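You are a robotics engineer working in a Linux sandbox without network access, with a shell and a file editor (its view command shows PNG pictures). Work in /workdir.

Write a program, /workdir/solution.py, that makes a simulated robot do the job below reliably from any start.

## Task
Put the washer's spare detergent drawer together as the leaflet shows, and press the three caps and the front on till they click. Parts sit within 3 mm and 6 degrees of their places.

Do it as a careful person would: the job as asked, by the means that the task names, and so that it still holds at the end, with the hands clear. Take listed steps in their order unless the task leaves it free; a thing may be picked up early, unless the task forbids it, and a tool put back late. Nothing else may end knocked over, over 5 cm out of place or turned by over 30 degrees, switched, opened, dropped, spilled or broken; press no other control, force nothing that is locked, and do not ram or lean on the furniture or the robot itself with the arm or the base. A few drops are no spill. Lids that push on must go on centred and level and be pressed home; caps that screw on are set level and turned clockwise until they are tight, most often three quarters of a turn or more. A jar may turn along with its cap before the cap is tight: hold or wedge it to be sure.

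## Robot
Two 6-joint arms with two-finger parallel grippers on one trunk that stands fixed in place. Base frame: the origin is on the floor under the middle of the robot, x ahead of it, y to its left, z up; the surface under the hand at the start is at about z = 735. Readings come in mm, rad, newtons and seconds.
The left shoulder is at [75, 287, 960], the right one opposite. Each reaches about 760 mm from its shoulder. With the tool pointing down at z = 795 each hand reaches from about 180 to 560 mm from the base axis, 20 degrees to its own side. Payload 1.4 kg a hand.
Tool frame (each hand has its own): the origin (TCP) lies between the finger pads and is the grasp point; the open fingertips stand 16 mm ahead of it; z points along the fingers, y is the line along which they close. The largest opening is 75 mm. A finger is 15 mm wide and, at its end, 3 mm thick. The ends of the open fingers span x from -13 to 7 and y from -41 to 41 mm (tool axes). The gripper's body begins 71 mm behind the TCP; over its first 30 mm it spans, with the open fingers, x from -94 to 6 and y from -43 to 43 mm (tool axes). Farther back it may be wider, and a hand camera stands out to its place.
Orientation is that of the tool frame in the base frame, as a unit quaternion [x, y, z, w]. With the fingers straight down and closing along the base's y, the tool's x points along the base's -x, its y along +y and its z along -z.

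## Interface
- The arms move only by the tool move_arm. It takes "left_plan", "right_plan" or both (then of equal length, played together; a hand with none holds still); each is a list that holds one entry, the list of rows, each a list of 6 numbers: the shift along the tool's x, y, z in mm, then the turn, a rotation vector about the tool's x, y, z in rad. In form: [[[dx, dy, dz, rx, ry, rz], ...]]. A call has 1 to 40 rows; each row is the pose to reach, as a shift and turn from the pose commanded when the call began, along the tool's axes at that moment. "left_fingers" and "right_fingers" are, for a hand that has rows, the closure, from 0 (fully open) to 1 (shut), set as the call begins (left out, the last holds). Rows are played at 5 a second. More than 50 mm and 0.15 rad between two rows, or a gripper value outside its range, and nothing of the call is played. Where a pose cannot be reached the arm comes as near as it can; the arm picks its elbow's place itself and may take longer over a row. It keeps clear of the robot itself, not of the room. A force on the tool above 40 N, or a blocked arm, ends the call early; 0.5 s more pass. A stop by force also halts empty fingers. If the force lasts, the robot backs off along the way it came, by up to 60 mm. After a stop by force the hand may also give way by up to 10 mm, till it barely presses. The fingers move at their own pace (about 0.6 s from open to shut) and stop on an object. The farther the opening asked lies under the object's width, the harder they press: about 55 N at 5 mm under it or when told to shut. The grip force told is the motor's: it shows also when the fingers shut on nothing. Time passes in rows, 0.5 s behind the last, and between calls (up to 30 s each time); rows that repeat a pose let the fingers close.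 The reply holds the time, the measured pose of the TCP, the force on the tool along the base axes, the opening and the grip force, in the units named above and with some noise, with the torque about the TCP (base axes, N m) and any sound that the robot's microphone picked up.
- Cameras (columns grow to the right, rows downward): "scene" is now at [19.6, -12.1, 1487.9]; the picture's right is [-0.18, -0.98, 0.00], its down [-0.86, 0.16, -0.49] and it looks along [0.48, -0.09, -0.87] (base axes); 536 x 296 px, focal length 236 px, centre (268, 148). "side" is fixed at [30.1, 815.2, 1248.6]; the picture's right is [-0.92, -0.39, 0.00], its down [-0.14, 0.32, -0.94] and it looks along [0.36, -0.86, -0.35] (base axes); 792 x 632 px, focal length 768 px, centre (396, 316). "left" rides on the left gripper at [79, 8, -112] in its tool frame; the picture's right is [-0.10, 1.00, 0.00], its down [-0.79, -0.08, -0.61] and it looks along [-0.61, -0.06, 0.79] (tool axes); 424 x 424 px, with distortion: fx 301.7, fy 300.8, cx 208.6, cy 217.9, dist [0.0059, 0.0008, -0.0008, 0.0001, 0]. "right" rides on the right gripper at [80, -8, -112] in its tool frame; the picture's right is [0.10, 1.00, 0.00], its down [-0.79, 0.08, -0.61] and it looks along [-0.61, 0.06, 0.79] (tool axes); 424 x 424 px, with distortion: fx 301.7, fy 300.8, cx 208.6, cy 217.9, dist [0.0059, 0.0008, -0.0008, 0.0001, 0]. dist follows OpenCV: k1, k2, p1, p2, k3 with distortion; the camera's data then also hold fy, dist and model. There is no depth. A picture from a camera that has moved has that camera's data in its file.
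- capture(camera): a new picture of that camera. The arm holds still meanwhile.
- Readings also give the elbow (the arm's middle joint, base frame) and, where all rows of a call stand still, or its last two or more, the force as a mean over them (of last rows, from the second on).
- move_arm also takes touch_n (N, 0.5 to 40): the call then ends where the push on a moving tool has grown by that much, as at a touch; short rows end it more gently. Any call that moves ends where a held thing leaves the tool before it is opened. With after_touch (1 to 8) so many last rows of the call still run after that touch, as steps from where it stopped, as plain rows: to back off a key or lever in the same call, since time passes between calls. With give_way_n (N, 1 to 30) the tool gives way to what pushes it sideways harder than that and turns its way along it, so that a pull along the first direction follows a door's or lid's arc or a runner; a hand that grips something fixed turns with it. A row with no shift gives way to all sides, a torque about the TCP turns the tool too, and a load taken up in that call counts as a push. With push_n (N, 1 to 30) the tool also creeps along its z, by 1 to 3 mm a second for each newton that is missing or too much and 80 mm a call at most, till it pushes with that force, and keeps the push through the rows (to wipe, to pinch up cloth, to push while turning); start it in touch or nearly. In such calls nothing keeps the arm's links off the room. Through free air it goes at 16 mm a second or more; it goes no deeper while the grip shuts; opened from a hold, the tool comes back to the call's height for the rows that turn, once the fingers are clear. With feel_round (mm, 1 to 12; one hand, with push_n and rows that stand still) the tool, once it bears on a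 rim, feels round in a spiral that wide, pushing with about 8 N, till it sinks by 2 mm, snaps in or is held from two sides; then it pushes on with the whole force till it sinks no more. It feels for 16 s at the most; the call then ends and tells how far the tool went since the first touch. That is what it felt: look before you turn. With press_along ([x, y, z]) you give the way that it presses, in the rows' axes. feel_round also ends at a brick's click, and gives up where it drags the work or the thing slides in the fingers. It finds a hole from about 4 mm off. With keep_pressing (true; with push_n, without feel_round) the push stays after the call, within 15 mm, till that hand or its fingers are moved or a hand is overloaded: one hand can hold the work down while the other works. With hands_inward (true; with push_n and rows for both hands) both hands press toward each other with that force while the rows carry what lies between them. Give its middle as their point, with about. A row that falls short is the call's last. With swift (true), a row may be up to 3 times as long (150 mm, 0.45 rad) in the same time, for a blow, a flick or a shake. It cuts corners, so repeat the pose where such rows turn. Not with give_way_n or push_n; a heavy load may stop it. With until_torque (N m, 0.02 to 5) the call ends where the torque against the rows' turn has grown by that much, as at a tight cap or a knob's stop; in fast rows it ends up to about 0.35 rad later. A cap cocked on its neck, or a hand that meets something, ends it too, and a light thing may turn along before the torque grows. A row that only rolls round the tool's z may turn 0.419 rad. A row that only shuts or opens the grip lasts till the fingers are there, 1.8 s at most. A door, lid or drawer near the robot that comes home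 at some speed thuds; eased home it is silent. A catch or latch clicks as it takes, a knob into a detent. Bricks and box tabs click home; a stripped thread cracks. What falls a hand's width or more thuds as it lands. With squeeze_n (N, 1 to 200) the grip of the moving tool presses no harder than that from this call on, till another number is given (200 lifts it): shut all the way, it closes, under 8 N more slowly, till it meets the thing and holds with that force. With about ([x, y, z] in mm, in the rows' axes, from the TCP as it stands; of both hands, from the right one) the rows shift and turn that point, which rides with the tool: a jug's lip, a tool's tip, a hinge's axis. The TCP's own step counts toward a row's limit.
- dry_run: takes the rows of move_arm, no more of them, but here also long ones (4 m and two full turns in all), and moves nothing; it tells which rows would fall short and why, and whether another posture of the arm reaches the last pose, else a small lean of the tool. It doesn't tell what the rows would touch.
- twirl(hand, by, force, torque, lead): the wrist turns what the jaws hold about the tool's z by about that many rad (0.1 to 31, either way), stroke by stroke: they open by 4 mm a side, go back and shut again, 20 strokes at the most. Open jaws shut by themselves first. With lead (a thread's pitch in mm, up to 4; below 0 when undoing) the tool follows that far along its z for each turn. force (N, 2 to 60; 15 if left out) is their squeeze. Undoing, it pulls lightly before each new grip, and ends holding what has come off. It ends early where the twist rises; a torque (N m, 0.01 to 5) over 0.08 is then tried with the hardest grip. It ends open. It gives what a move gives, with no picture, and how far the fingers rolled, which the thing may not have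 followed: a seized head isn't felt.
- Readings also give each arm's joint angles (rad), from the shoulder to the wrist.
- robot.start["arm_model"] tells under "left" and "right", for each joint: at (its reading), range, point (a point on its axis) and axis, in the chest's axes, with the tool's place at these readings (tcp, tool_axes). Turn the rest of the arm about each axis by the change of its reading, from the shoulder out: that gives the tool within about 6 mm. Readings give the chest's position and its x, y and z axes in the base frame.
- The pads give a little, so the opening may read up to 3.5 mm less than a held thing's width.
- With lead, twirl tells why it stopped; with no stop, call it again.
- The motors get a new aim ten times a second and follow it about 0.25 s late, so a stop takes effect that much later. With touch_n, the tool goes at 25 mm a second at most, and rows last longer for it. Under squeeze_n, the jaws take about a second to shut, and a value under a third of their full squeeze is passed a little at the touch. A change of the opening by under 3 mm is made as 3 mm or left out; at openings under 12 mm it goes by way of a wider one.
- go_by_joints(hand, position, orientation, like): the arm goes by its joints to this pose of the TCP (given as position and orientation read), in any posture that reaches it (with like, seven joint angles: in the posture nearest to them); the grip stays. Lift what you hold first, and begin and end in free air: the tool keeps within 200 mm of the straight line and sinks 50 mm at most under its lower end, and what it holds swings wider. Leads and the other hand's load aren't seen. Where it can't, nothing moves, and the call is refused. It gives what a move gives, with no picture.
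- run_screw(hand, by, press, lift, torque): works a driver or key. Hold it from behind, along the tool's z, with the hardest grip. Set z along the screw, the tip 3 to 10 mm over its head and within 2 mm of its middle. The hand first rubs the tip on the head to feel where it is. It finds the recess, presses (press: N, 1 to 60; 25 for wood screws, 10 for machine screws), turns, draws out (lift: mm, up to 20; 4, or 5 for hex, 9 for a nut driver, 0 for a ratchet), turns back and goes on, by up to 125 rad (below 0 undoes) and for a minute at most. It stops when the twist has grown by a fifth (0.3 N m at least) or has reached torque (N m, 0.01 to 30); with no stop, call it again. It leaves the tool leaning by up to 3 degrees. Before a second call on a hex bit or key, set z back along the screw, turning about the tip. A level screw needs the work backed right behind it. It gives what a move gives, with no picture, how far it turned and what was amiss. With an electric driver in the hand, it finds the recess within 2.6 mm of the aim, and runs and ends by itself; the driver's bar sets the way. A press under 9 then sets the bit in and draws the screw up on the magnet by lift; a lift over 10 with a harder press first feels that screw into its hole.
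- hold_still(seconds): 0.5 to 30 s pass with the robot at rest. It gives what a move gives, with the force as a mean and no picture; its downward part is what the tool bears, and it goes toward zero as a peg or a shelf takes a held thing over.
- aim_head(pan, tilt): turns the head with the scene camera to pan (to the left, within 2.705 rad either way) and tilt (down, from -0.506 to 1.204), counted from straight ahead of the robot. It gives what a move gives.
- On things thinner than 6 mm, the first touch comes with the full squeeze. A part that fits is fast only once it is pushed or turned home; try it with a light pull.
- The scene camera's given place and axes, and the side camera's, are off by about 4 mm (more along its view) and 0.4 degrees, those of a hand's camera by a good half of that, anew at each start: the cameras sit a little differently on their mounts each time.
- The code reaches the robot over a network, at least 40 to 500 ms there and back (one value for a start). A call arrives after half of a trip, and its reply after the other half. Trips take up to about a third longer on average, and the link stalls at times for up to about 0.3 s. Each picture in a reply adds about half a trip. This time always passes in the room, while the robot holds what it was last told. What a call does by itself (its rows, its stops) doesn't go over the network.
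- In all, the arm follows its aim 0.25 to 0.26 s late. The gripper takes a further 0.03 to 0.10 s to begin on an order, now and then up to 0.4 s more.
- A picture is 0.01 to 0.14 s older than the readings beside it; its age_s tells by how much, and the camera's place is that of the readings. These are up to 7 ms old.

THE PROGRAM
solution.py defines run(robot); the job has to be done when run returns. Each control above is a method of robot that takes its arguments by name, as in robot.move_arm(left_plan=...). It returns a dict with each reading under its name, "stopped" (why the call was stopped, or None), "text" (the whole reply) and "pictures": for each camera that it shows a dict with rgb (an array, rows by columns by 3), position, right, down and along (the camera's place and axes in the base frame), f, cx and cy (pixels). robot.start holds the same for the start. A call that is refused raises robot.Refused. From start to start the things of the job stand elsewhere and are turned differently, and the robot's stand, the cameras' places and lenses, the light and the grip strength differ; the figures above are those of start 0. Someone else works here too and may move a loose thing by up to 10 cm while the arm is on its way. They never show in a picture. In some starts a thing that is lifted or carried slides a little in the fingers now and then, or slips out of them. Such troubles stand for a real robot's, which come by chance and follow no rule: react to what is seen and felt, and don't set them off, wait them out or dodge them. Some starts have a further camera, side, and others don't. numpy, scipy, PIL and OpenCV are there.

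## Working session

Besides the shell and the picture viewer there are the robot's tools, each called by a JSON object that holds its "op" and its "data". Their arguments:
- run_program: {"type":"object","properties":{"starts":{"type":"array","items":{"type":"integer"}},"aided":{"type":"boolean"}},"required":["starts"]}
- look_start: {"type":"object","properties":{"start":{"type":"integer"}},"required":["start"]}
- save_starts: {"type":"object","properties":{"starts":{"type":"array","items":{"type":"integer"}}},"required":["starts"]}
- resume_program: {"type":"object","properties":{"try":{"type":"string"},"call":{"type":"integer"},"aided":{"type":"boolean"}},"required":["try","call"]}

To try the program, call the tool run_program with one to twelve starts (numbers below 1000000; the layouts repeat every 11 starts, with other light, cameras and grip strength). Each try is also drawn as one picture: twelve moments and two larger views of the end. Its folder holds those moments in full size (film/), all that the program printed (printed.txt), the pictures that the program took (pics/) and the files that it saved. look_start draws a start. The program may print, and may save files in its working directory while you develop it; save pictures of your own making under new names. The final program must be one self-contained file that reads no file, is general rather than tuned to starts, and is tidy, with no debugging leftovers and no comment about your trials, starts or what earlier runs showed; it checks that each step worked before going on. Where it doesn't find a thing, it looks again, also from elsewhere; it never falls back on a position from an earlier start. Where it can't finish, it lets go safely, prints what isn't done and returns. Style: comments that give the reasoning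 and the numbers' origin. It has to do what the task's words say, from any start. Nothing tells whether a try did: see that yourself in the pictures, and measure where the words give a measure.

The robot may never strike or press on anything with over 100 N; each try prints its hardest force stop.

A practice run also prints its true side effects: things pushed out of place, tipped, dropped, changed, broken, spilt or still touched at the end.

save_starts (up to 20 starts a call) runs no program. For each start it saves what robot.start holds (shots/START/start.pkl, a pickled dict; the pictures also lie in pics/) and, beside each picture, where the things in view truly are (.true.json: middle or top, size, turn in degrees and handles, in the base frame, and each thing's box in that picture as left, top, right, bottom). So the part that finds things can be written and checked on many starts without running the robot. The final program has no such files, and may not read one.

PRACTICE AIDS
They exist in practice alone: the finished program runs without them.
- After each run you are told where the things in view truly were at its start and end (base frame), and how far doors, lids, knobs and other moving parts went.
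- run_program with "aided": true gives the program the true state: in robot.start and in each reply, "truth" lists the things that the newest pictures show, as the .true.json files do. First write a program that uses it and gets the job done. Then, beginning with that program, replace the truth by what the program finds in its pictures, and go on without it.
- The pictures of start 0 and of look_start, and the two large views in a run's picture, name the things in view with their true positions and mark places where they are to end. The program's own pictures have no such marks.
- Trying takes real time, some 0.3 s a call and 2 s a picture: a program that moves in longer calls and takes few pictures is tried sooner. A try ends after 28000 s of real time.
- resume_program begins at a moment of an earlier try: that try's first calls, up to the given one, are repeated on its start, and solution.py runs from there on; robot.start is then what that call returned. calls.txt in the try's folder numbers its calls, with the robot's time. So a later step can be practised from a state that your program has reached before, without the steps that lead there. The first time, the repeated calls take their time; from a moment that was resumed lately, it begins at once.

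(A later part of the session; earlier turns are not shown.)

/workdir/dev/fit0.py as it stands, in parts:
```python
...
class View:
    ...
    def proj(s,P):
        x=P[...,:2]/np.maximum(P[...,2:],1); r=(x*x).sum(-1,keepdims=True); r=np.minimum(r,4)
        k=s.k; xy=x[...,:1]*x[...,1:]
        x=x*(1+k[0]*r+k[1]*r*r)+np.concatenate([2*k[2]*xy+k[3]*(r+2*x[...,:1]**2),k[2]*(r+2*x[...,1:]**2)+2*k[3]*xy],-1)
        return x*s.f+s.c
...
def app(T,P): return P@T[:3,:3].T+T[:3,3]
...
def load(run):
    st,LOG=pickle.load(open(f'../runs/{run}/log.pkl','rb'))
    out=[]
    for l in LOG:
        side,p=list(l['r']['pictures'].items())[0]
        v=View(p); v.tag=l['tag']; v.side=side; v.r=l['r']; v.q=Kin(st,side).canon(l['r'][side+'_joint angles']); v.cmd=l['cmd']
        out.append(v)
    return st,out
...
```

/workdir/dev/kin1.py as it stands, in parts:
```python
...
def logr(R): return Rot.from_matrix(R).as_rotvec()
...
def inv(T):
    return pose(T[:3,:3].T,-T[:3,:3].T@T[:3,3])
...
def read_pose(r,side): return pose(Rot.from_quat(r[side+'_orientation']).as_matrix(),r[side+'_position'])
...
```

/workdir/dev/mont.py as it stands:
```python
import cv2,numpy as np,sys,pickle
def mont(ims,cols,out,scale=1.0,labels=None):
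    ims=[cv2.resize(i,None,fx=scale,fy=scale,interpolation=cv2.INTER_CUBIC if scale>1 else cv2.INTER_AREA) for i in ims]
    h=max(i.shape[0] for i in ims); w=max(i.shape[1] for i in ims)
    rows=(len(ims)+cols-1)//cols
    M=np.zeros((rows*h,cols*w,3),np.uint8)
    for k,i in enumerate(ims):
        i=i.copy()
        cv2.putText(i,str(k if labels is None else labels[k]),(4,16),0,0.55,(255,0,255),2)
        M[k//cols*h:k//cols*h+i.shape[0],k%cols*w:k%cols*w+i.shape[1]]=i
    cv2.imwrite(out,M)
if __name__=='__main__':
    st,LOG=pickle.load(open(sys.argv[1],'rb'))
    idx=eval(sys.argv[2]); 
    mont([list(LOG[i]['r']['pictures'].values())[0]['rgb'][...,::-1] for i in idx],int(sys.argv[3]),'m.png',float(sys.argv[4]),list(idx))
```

View /workdir/m.png

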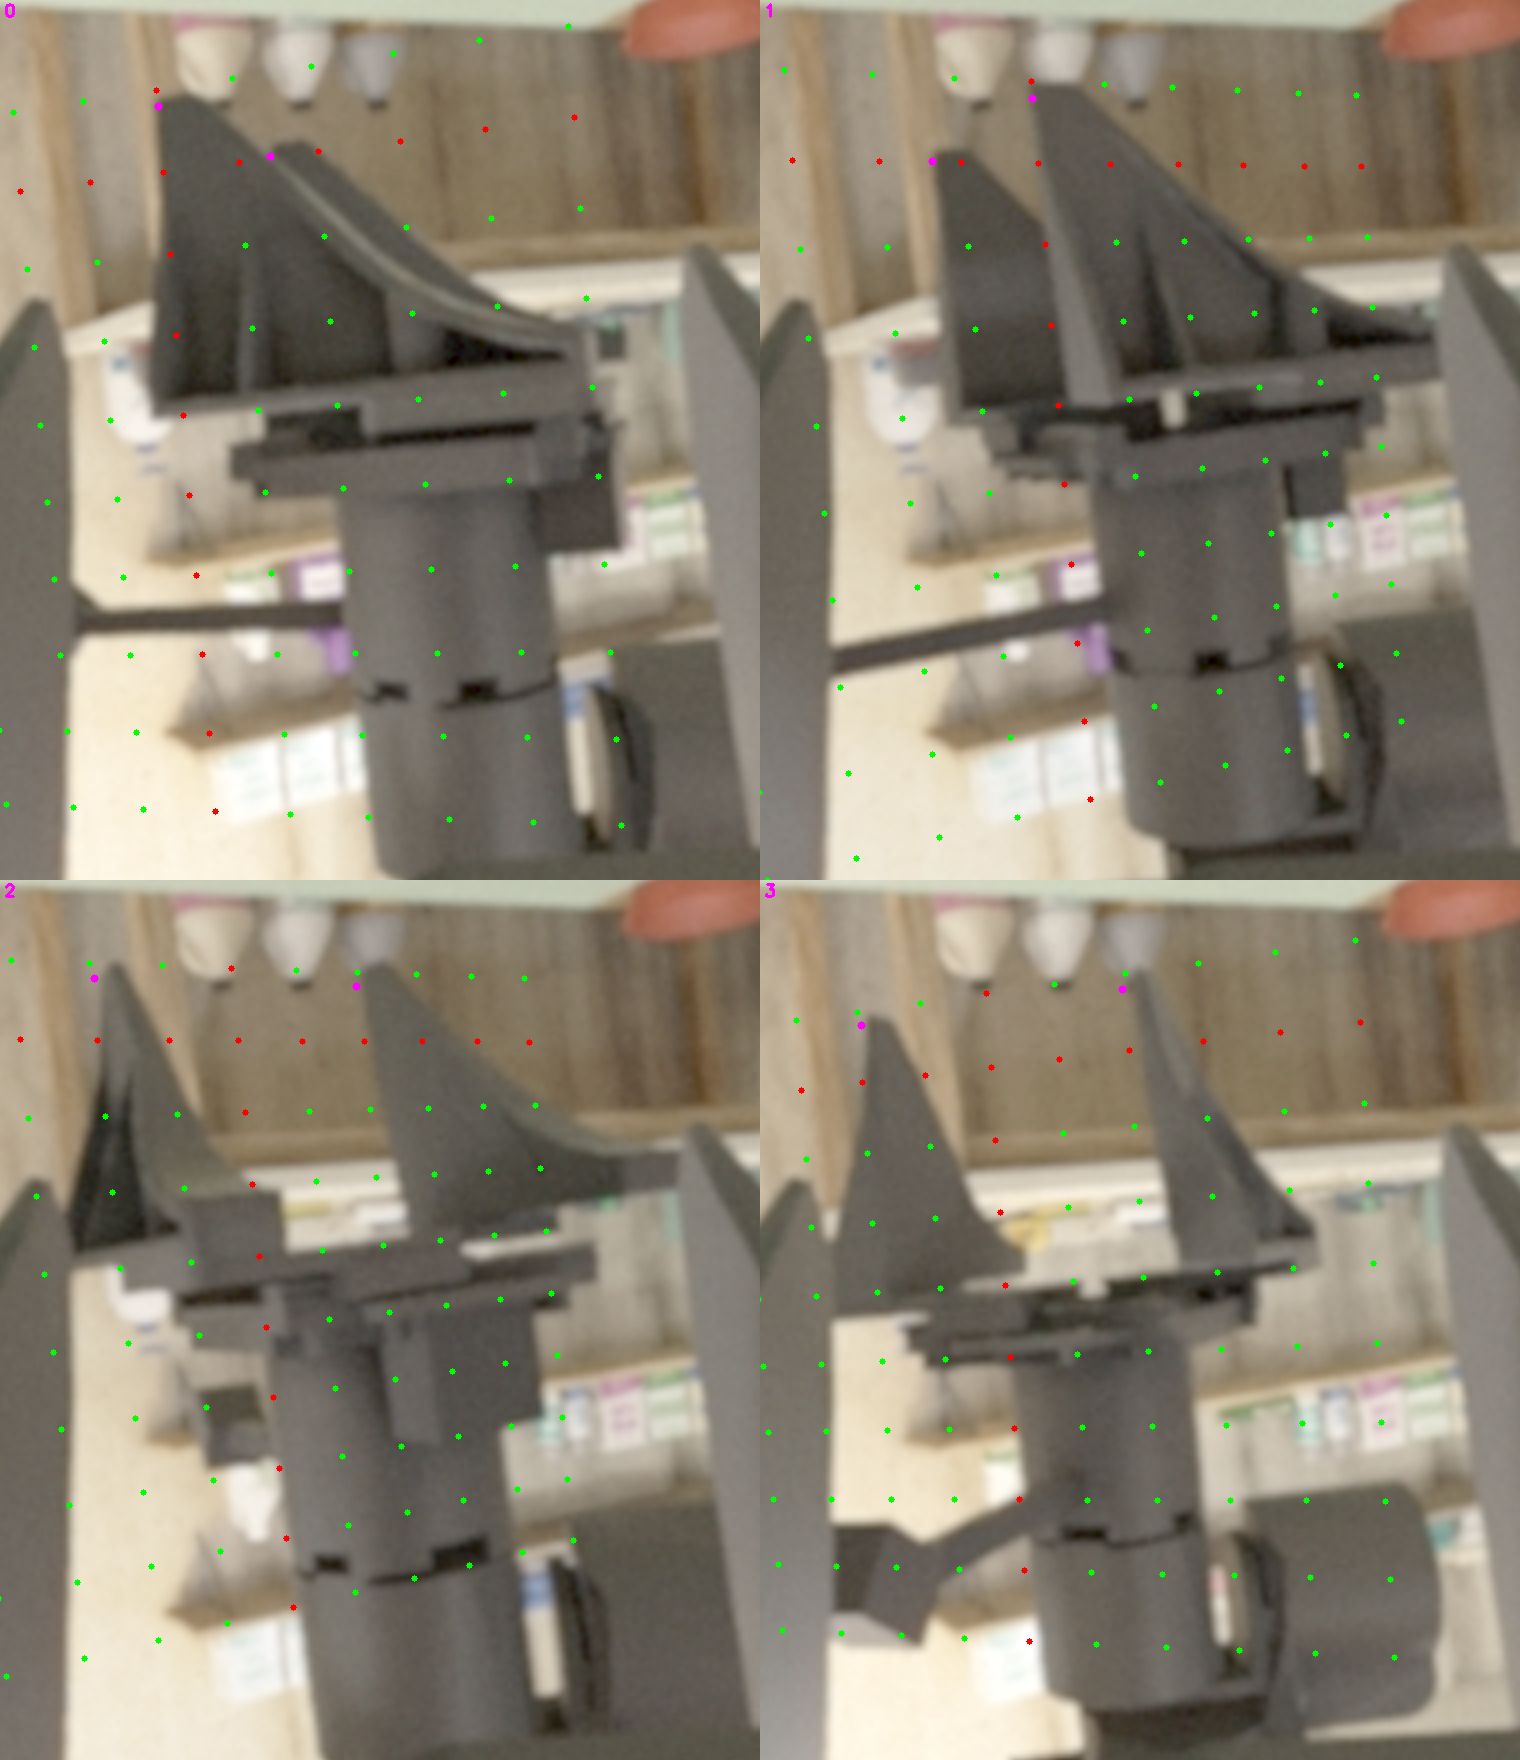

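```bash
cd /workdir/dev; cat > t.py <<'E'
from fit0 import *
from mont import mont
import pprint
st=pickle.load(open('../shots/0/start.pkl','rb'))
for k,v in st['arm_model']['left'].items(): print(k,v)
for k,v in st['arm_model']['right'].items(): print(k,v)
print([k for k in st])
ims=[]
for s in range(20):
    st=pickle.load(open(f'../shots/{s}/start.pkl','rb'))
    o=[]
    for side in('left','right'):
        p=st['pictures'][side]; v=View(p); C=inv(v.T)@read_pose(st,side)
        o.append(inv(C)[:3,3].round(1)); o.append(np.degrees(logr(C[:3,:3])).round(1))
        if s<12:
            sc=3; im=cv2.resize((255*(v.rgb[...,::-1]/255.)**0.7).astype(np.uint8),None,fx=sc,fy=sc,interpolation=cv2.INTER_CUBIC)
            for P in[(5,37.5,16),(5,-37.5,16),(5,37.5,0),(5,-37.5,0),(5,37.5,-20),(5,-37.5,-20)]:
                q=(v.proj(app(C,np.array(P,float)))+.5)*sc; cv2.circle(im,tuple(q.astype(int)),3,(0,0,255),-1)
            ims.append(np.hstack([im[160*sc:260*sc,95*sc:150*sc],im[160*sc:260*sc,270*sc:325*sc]]))
    print(s,*o,st['chest position'],p['f'],p['cx'],st['arm_model']==pickle.load(open('../shots/0/start.pkl','rb'))['arm_model'])
mont(ims,6,'../m.png')
E
python3 t.py
```

```text
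at [0.71768, 0.18431, 0.00017, 1.55718, 1.39591, 1.56486, 0.70983]
range [[-2.58309, 3.01942], [-1.53589, 2.05949], [0.0, 0.0], [0.03491, 3.05433], [-1.53589, 1.53589], [0.03491, 3.10669], [-2.05949, 2.05949]]
point [[60.0, 300.0, -40.9], [75.1, 286.8, 0.0], [75.1, 286.8, 0.0], [111.5, 255.0, 259.5], [301.1, 89.5, 277.0], [331.1, 63.4, 203.2], [301.3, 89.1, 167.8]]
axis [[0.0, 0.0, -1.0], [0.6576, 0.7533, 0.0], [0.0, 0.0, 0.0], [0.6576, 0.7533, 0.0], [0.6576, 0.7533, 0.0], [0.7533, -0.6576, 0.0043], [0.0006, 0.0073, 1.0]]
slides [False, False, False, False, False, False, False]
tcp [257.2, 88.5, 36.8]
tool_axes [[-1.0, 0.0078, 0.0006], [0.0078, 0.9999, -0.0073], [-0.0006, -0.0073, -1.0]]
at [0.19687, 0.12374, 0.0, 1.55561, 1.46084, 1.56294, 0.19321]
range [[-2.58309, 3.01942], [-1.53589, 2.05949], [0.0, 0.0], [0.03491, 3.05433], [-1.53589, 1.53589], [0.03491, 3.10669], [-2.05949, 2.05949]]
point [[60.0, -300.0, -40.9], [79.6, -296.1, 0.0], [79.6, -296.1, 0.0], [111.6, -289.7, 262.0], [356.8, -240.8, 295.1], [395.6, -233.1, 221.2], [356.9, -240.5, 185.8]]
axis [[0.0, 0.0, 1.0], [-0.1956, 0.9807, 0.0], [0.0, 0.0, 0.0], [-0.1956, 0.9807, 0.0], [-0.1956, 0.9807, 0.0], [-0.9807, -0.1956, -0.0014], [-0.0002, 0.008, -1.0]]
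slides [False, False, False, False, False, False, False]
tcp [312.9, -239.6, 54.8]
tool_axes [[-1.0, -0.0037, 0.0001], [-0.0037, 1.0, 0.008], [-0.0002, 0.008, -1.0]]
['stopped', 'text', 'clock', 'left_position', 'left_orientation', 'left_wrist_force', 'left_moment', 'left_width', 'left_gripper_force', 'left_joint angles', 'left_elbow', 'right_position', 'right_orientation', 'right_wrist_force', 'right_moment', 'right_width', 'right_gripper_force', 'right_joint angles', 'right_elbow', 'chest position', 'chest axes', 'head pan, tilt', 'pictures', 'arm_model']
0 [  78.2    9.3 -111.9] [ 28.4  31.3 -91.8] [  80.4   -8.9 -111.3] [ 30.5  27.7 -81.1] [-0.0, 0.1, 960.1] 301.7 208.6 True
1 [  78.3    9.  -112. ] [ 28.4  31.4 -91.7] [  80.6   -8.7 -111.2] [ 30.7  27.7 -81.1] [-0.1, 0.1, 959.9] 301.7 208.6 False
2 [  78.2    8.9 -111.9] [ 28.4  31.3 -91.8] [  80.5   -8.7 -111.3] [ 30.6  27.7 -81.2] [-0.1, -0.1, 960.0] 301.7 208.6 False
3 [  78.2    9.2 -112. ] [ 28.5  31.3 -91.8] [  80.5   -8.7 -111.1] [ 30.6  27.7 -81.2] [0.0, -0.0, 959.9] 301.7 208.6 False
4 [  78.2    9.2 -111.7] [ 28.3  31.4 -91.7] [  80.2   -8.5 -111.3] [ 30.5  27.6 -81.1] [0.1, -0.2, 960.0] 301.7 208.6 False
5 [  78.     9.1 -112. ] [ 28.5  31.2 -91.8] [  80.4   -8.9 -111.4] [ 30.6  27.7 -81. ] [0.0, 0.1, 960.1] 301.7 208.6 False
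6 [  78.3    8.9 -112.1] [ 28.4  31.2 -91.8] [  80.2   -8.6 -111.2] [ 30.6  27.6 -81.2] [0.0, 0.2, 960.1] 301.7 208.6 False
7 [  78.2    9.2 -112. ] [ 28.3  31.2 -91.8] [  80.3   -8.6 -111.2] [ 30.6  27.6 -81.1] [0.1, 0.0, 960.1] 301.7 208.6 False
8 [  78.1    9.4 -112. ] [ 28.4  31.5 -91.7] [  80.5   -8.8 -111.3] [ 30.6  27.8 -81.1] [0.0, 0.0, 960.2] 301.7 208.6 False
9 [  78.6    9.1 -111.7] [ 28.5  31.4 -91.7] [  80.3   -8.5 -111.1] [ 30.5  27.8 -81.2] [-0.0, 0.0, 960.1] 301.7 208.6 False
10 [  78.3    9.  -112. ] [ 28.3  31.3 -91.8] [  80.4   -8.9 -111.5] [ 30.5  27.6 -81.3] [0.0, -0.1, 960.2] 301.7 208.6 False
11 [  78.1    8.9 -111.7] [ 28.5  31.3 -91.8] [  80.6   -9.  -110.9] [ 30.6  27.7 -81.1] [-0.1, 0.1, 960.1] 301.7 208.6 False
12 [  78.5    9.  -112.1] [ 28.3  31.3 -91.8] [  80.5   -8.8 -111.2] [ 30.4  27.7 -81.1] [-0.0, -0.1, 960.0] 301.7 208.6 False
13 [  78.4    9.  -111.9] [ 28.5  31.4 -91.8] [  80.4   -8.5 -111.4] [ 30.5  27.7 -81.1] [-0.1, -0.1, 960.0] 301.7 208.6 False
14 [  78.3    9.  -111.6] [ 28.6  31.4 -91.8] [  80.3   -8.4 -111.2] [ 30.6  27.8 -81.1] [-0.1, 0.0, 959.9] 301.7 208.6 False
15 [  78.3    9.4 -111.6] [ 28.5  31.4 -91.8] [  80.5   -9.1 -111. ] [ 30.6  27.7 -81.1] [0.1, -0.1, 959.9] 301.7 208.6 False
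16 [  78.3    9.  -111.8] [ 28.5  31.3 -91.7] [  80.4   -8.7 -111.1] [ 30.6  27.7 -81.2] [-0.0, 0.1, 960.0] 301.7 208.6 False
17 [  78.6    9.  -111.7] [ 28.5  31.4 -91.8] [  80.4   -8.6 -111.3] [ 30.5  27.8 -81.1] [-0.1, 0.0, 960.1] 301.7 208.6 False
18 [  78.3    9.  -111.9] [ 28.5  31.3 -91.9] [  80.1   -8.6 -111.2] [ 30.5  27.8 -81.2] [0.1, 0.0, 960.0] 301.7 208.6 False
19 [  77.9    9.2 -111.8] [ 28.3  31.3 -91.8] [  80.1   -8.5 -111.2] [ 30.5  27.8 -81.2] [-0.0, 0.0, 960.1] 301.7 208.6 False
```

View /workdir/m.png

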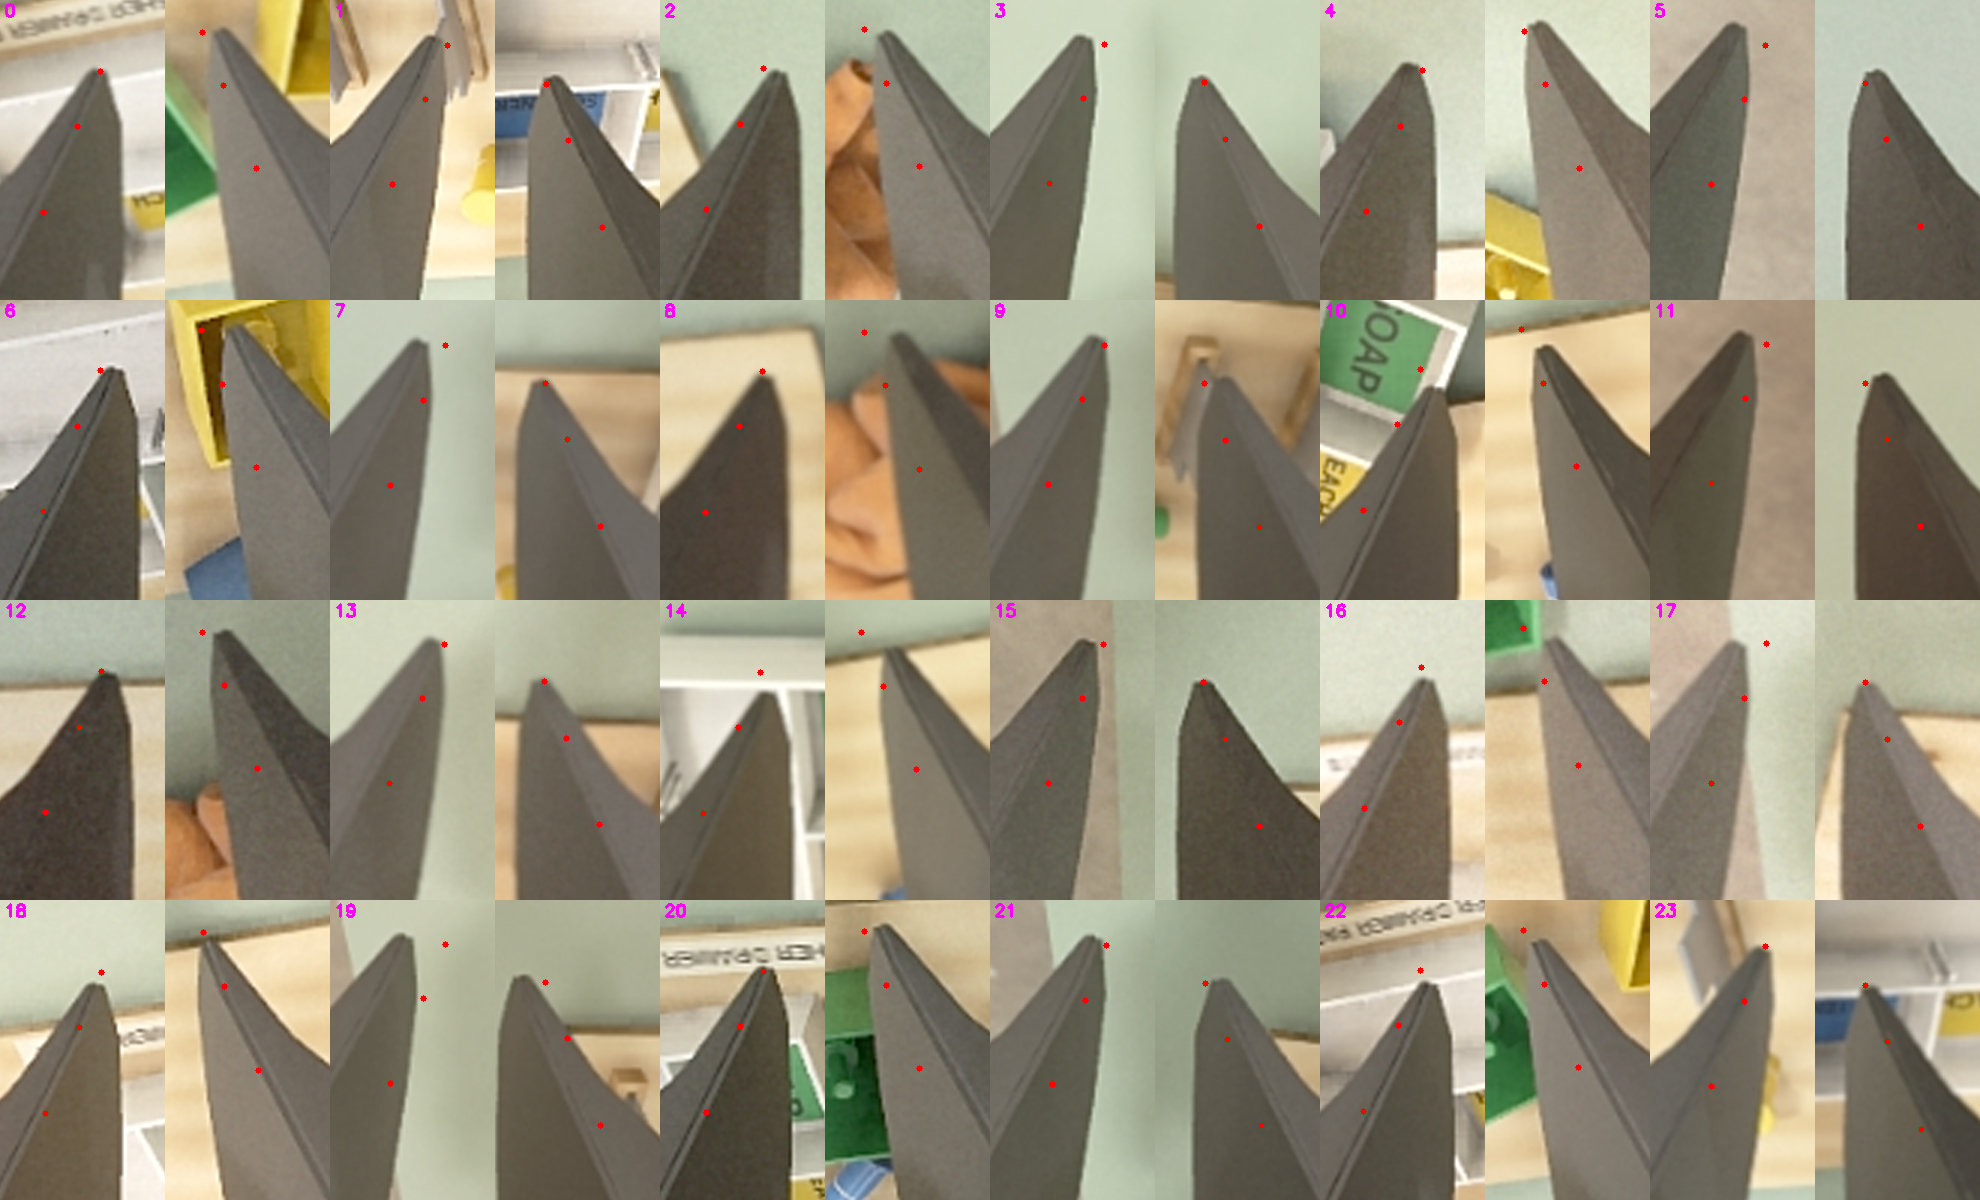

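```bash
mkdir -p /workdir/src; cd /workdir/src; cat > 10_geom.py <<'E'
import itertools
import cv2
import numpy as np
from scipy.spatial.transform import Rotation

cv2.setNumThreads(1)

# ---------------------------------------------------------------- geometry
# Poses are 4 x 4 matrices in mm; all helpers take stacks of them as well.

DEG = np.pi / 180
EYE = np.eye(3)
DOWN = np.diag([-1., 1., -1.])      # tool axes with the fingers straight down
norm = np.linalg.norm


def turn(v):
    """Rotation matrices of rotation vectors (Rodrigues' formula)."""
    v = np.asarray(v, float)
    a = norm(v, axis=-1)[..., None, None] / np.pi
    k = np.zeros(v.shape + (3,))
    k[..., (2, 0, 1), (1, 2, 0)] = v
    k[..., (1, 2, 0), (2, 0, 1)] = -v
    return EYE + np.sinc(a) * k + 0.5 * np.sinc(a / 2) ** 2 * k @ k


def rx(angle):
    return turn(np.multiply.outer(angle, EYE[0]))


def ry(angle):
    return turn(np.multiply.outer(angle, EYE[1]))


def rz(angle):
    return turn(np.multiply.outer(angle, EYE[2]))


def frame(axes=EYE, place=(0, 0, 0)):
    pose = np.zeros(np.broadcast_shapes(np.shape(axes)[:-2], np.shape(place)[:-1]) + (4, 4))
    pose[..., :3, :3], pose[..., :3, 3], pose[..., 3, 3] = axes, place, 1
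    return pose


def shift(x=0., y=0., z=0.):
    return frame(place=(x, y, z))


def inverse(pose):
    axes = np.swapaxes(pose[..., :3, :3], -1, -2)
    return frame(axes, -(axes @ pose[..., :3, 3:])[..., 0])


def carry(pose, points):
    """Points (n x 3) given in `pose`, expressed in its parent."""
    return points @ np.swapaxes(pose[..., :3, :3], -1, -2) + pose[..., None, :3, 3]


def to_pose(step):
    """Pose of a six-vector: shift, then rotation vector."""
    step = np.asarray(step, float)
    return frame(turn(step[..., 3:]), step[..., :3])


def to_step(pose):
    spin = Rotation.from_matrix(pose[..., :3, :3].reshape(-1, 3, 3)).as_rotvec()
    return np.concatenate([pose[..., :3, 3], spin.reshape(pose.shape[:-2] + (3,))], -1)


def adjoint(pose):
    """Maps a small step in `pose` to the same motion as a step in its parent."""
    out = np.kron(np.eye(2), pose[:3, :3])
    out[:3, 3:] = np.cross(pose[:3, 3], pose[:3, :3].T).T
    return out


def between(a, b, share):
    """Poses on the straight way from a to b."""
    return a @ to_pose(np.multiply.outer(share, to_step(inverse(a) @ b)))


def unit(v):
    return v / np.maximum(norm(v, axis=-1, keepdims=True), 1e-9)


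def align(a, b):
    """The smallest rotation that turns direction a into direction b."""
    axis = np.cross(a, b)
    return turn(unit(axis) * np.arctan2(norm(axis), np.dot(a, b)))


def grid(*axes):
    """All combinations of the given values, one array for each axis."""
    return [a.ravel() for a in np.meshgrid(*axes, indexing='ij')]
E
cd /workdir; cat > dev/x5.py <<'E'
import pickle,time
J=[0,1,3,4,5,6]
class A0:
    def __init__(s,robot,side):
        s.robot=robot; s.side=side; st=robot.start
        s.sign=np.array([-1,1,1,1,1,-1.]) if side=='left' else np.array([1,1,1,1,-1,1.])
        s.zero=np.array([0,0,0,0,np.pi/2,0])
        s.rng=np.sort((np.array(st['arm_model'][side]['range'])[J]-s.zero[:,None])*s.sign[:,None],axis=1)
        s.base=np.array([60,300 if side=='left' else -300,960.]); s.t=np.array([44.0,0,166.2])
        s.r=st; s.cmd=frame(Rotation.from_quat(st[side+'_orientation']).as_matrix(),st[side+'_position'])
        p=st['pictures'][side]; s.cam=inverse(s.cmd)@frame(np.array([p['right'],p['down'],p['along']]).T,p['position'])
        s.c=s.q; s.dir=np.zeros(6)
    @property
    def q(s): return (np.array(s.r[s.side+'_joint angles'])[J]-s.zero)*s.sign
    def fk(s,q):
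        a=q[...,1]; b=a+q[...,2]-0.24017; c=a+q[...,2]+q[...,3]
        r=20+264*np.sin(a)+252.24*np.sin(b)+74*np.sin(c); z=264*np.cos(a)+252.24*np.cos(b)+74*np.cos(c)
        R=rz(q[...,0])@ry(c-np.pi)@rx(q[...,4])@DOWN@rz(q[...,5])
        return frame(R,s.base+np.stack([r*np.cos(q[...,0]),r*np.sin(q[...,0]),z],-1)+R@s.t)
    def ik(s,T):
        R=T[...,:3,:3]; W=T[...,:3,3]-R@s.t-s.base
        f=np.arctan2(W[...,1],W[...,0]); M=rz(-f)@R
        w=np.arcsin(np.clip(M[...,1,2],-1,1)); c=np.arctan2(M[...,0,2],M[...,2,2])%(2*np.pi)
        roll=np.arctan2(M[...,1,0],M[...,1,1])
        r=np.hypot(W[...,0],W[...,1])-20-74*np.sin(c); z=W[...,2]-74*np.cos(c)
        k=(r*r+z*z-264**2-252.24**2)/(2*264*252.24)
        e=np.arccos(np.clip(k,-1,1)); a=np.arctan2(r,z)-np.arctan2(252.24*np.sin(e),264+252.24*np.cos(e))
        q=np.stack([f,a,e+0.24017,c-a-e-0.24017,w,roll],-1)
        return q,np.minimum(np.minimum(q-s.rng[:,0],s.rng[:,1]-q).min(-1),e-0.25)
    def rows(s,q1):
        d=q1-s.c; T=s.fk(s.c+np.linspace(0,1,21)[:,None]*d); st=to_step(inverse(T[:-1])@T[1:])
        n=int(np.ceil(20*max(norm(st[:,:3],axis=1).max()/40,norm(st[:,3:],axis=1).max()/0.13)))+1
        return s.c+np.r_[np.arange(1,n+1)/n,1,1][:,None]*d
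    def go(s,q1):
        Q=s.rows(q1); s.dir=q1-s.c
        for i in range(0,len(Q),40):
            T=s.fk(Q[i:i+40])
            s.r=s.robot.move_arm(**{s.side+'_plan':[to_step(inverse(s.cmd)@T).tolist()]}); s.cmd=T[-1]
            if s.r['stopped'] or 'reach' in s.r['text']: print('STOP',s.r['stopped'],s.r['text'][-500:])
        s.c=q1
HULL=np.array([(0,40,16),(0,-40,16),(-94,60,-60),(-94,-60,-60),(100,0,-100),(0,60,-60),(0,-60,-60.)])
def run(robot):
    arms={k:A0(robot,k) for k in('left','right')}; LOG=[]
    rng=np.random.default_rng(int(robot.start['left_position'][0]*10))
    def park(a):
        q=np.array([85*DEG*np.sign(a.base[1]),0.0,1.75,1.25,0,0]); m=q.copy(); m[0]=a.c[0]
        a.go(m); a.go(q)
    def snap(cam,tag):
        c=robot.capture(camera=cam); a=arms.get(cam)
        p=c['pictures'][cam]
        LOG.append(dict(tag=tag,cam=cam,pic=p,truth=c['truth'],q=a and a.q,c=a and a.c,dir=a and a.dir,w=a and a.r[cam+'_width']))
    for a in arms.values(): park(a)
    for pan,tilt in[(0,0.95),(0.45,0.95),(-0.45,0.95)]:
        r=robot.aim_head(pan=pan,tilt=tilt); snap('scene','head')
    tr={}
    for l in LOG:
        for t in l['truth']: tr[t['name'],tuple(t['centre'])]=t
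    for k,a in arms.items():
        snap(k,'park')
        todo=[t for t in tr.values() if any(w in t['name'] for w in('insert','cap','divider','front')) and (t['centre'][1]>60)==(k=='left')]
        sh=[t for t in tr.values() if 'shell' in t['name']]
        todo=sorted(todo+sh*9,key=lambda t:-t['centre'][1]*np.sign(a.base[1]))
        for t in todo:
            tgt=np.array(t['centre']); N=400; shell='shell' in t['name']
            d=tgt-a.base; az=np.arctan2(d[1],d[0])
            R=rz(az)@ry(-rng.uniform(-10,45,N)*DEG)@rx(rng.uniform(-1,1,N)*DEG*(40 if shell else 15))@DOWN@rz(rng.uniform(-1,1,N)*DEG*(110 if shell else 50))
            pt=carry(a.cam,unit(np.array([0,-0.32,1]))*rng.uniform(220,340 if shell else 290,N)[:,None])
            T=frame(R,tgt-(R@pt[...,None])[...,0]); q,m=a.ik(T)
            ok=(m>0.08)&((R@a.cam[:3,:3]@unit(np.array([0,-0.32,1])))[:,2]<-0.6)
            for i in np.nonzero(ok)[0]:
                P=carry(a.fk(a.rows(q[i])),HULL)
                if P[...,2].min()>850 and not ((P[...,0]<170)&(P[...,2]<920)).any() and P[...,0].max()<680:
                    a.go(q[i]); snap(k,t['name']); break
            else: print('no view',k,t['name'])
        park(a)
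    st={k:v for k,v in robot.start.items() if k!='pictures'}
    pickle.dump((st,list(tr.values()),LOG,{k:a.cam for k,a in arms.items()}),open('log.pkl','wb'))
E
cat src/10_geom.py dev/x5.py > solution.py
```

```text
(no output)
```

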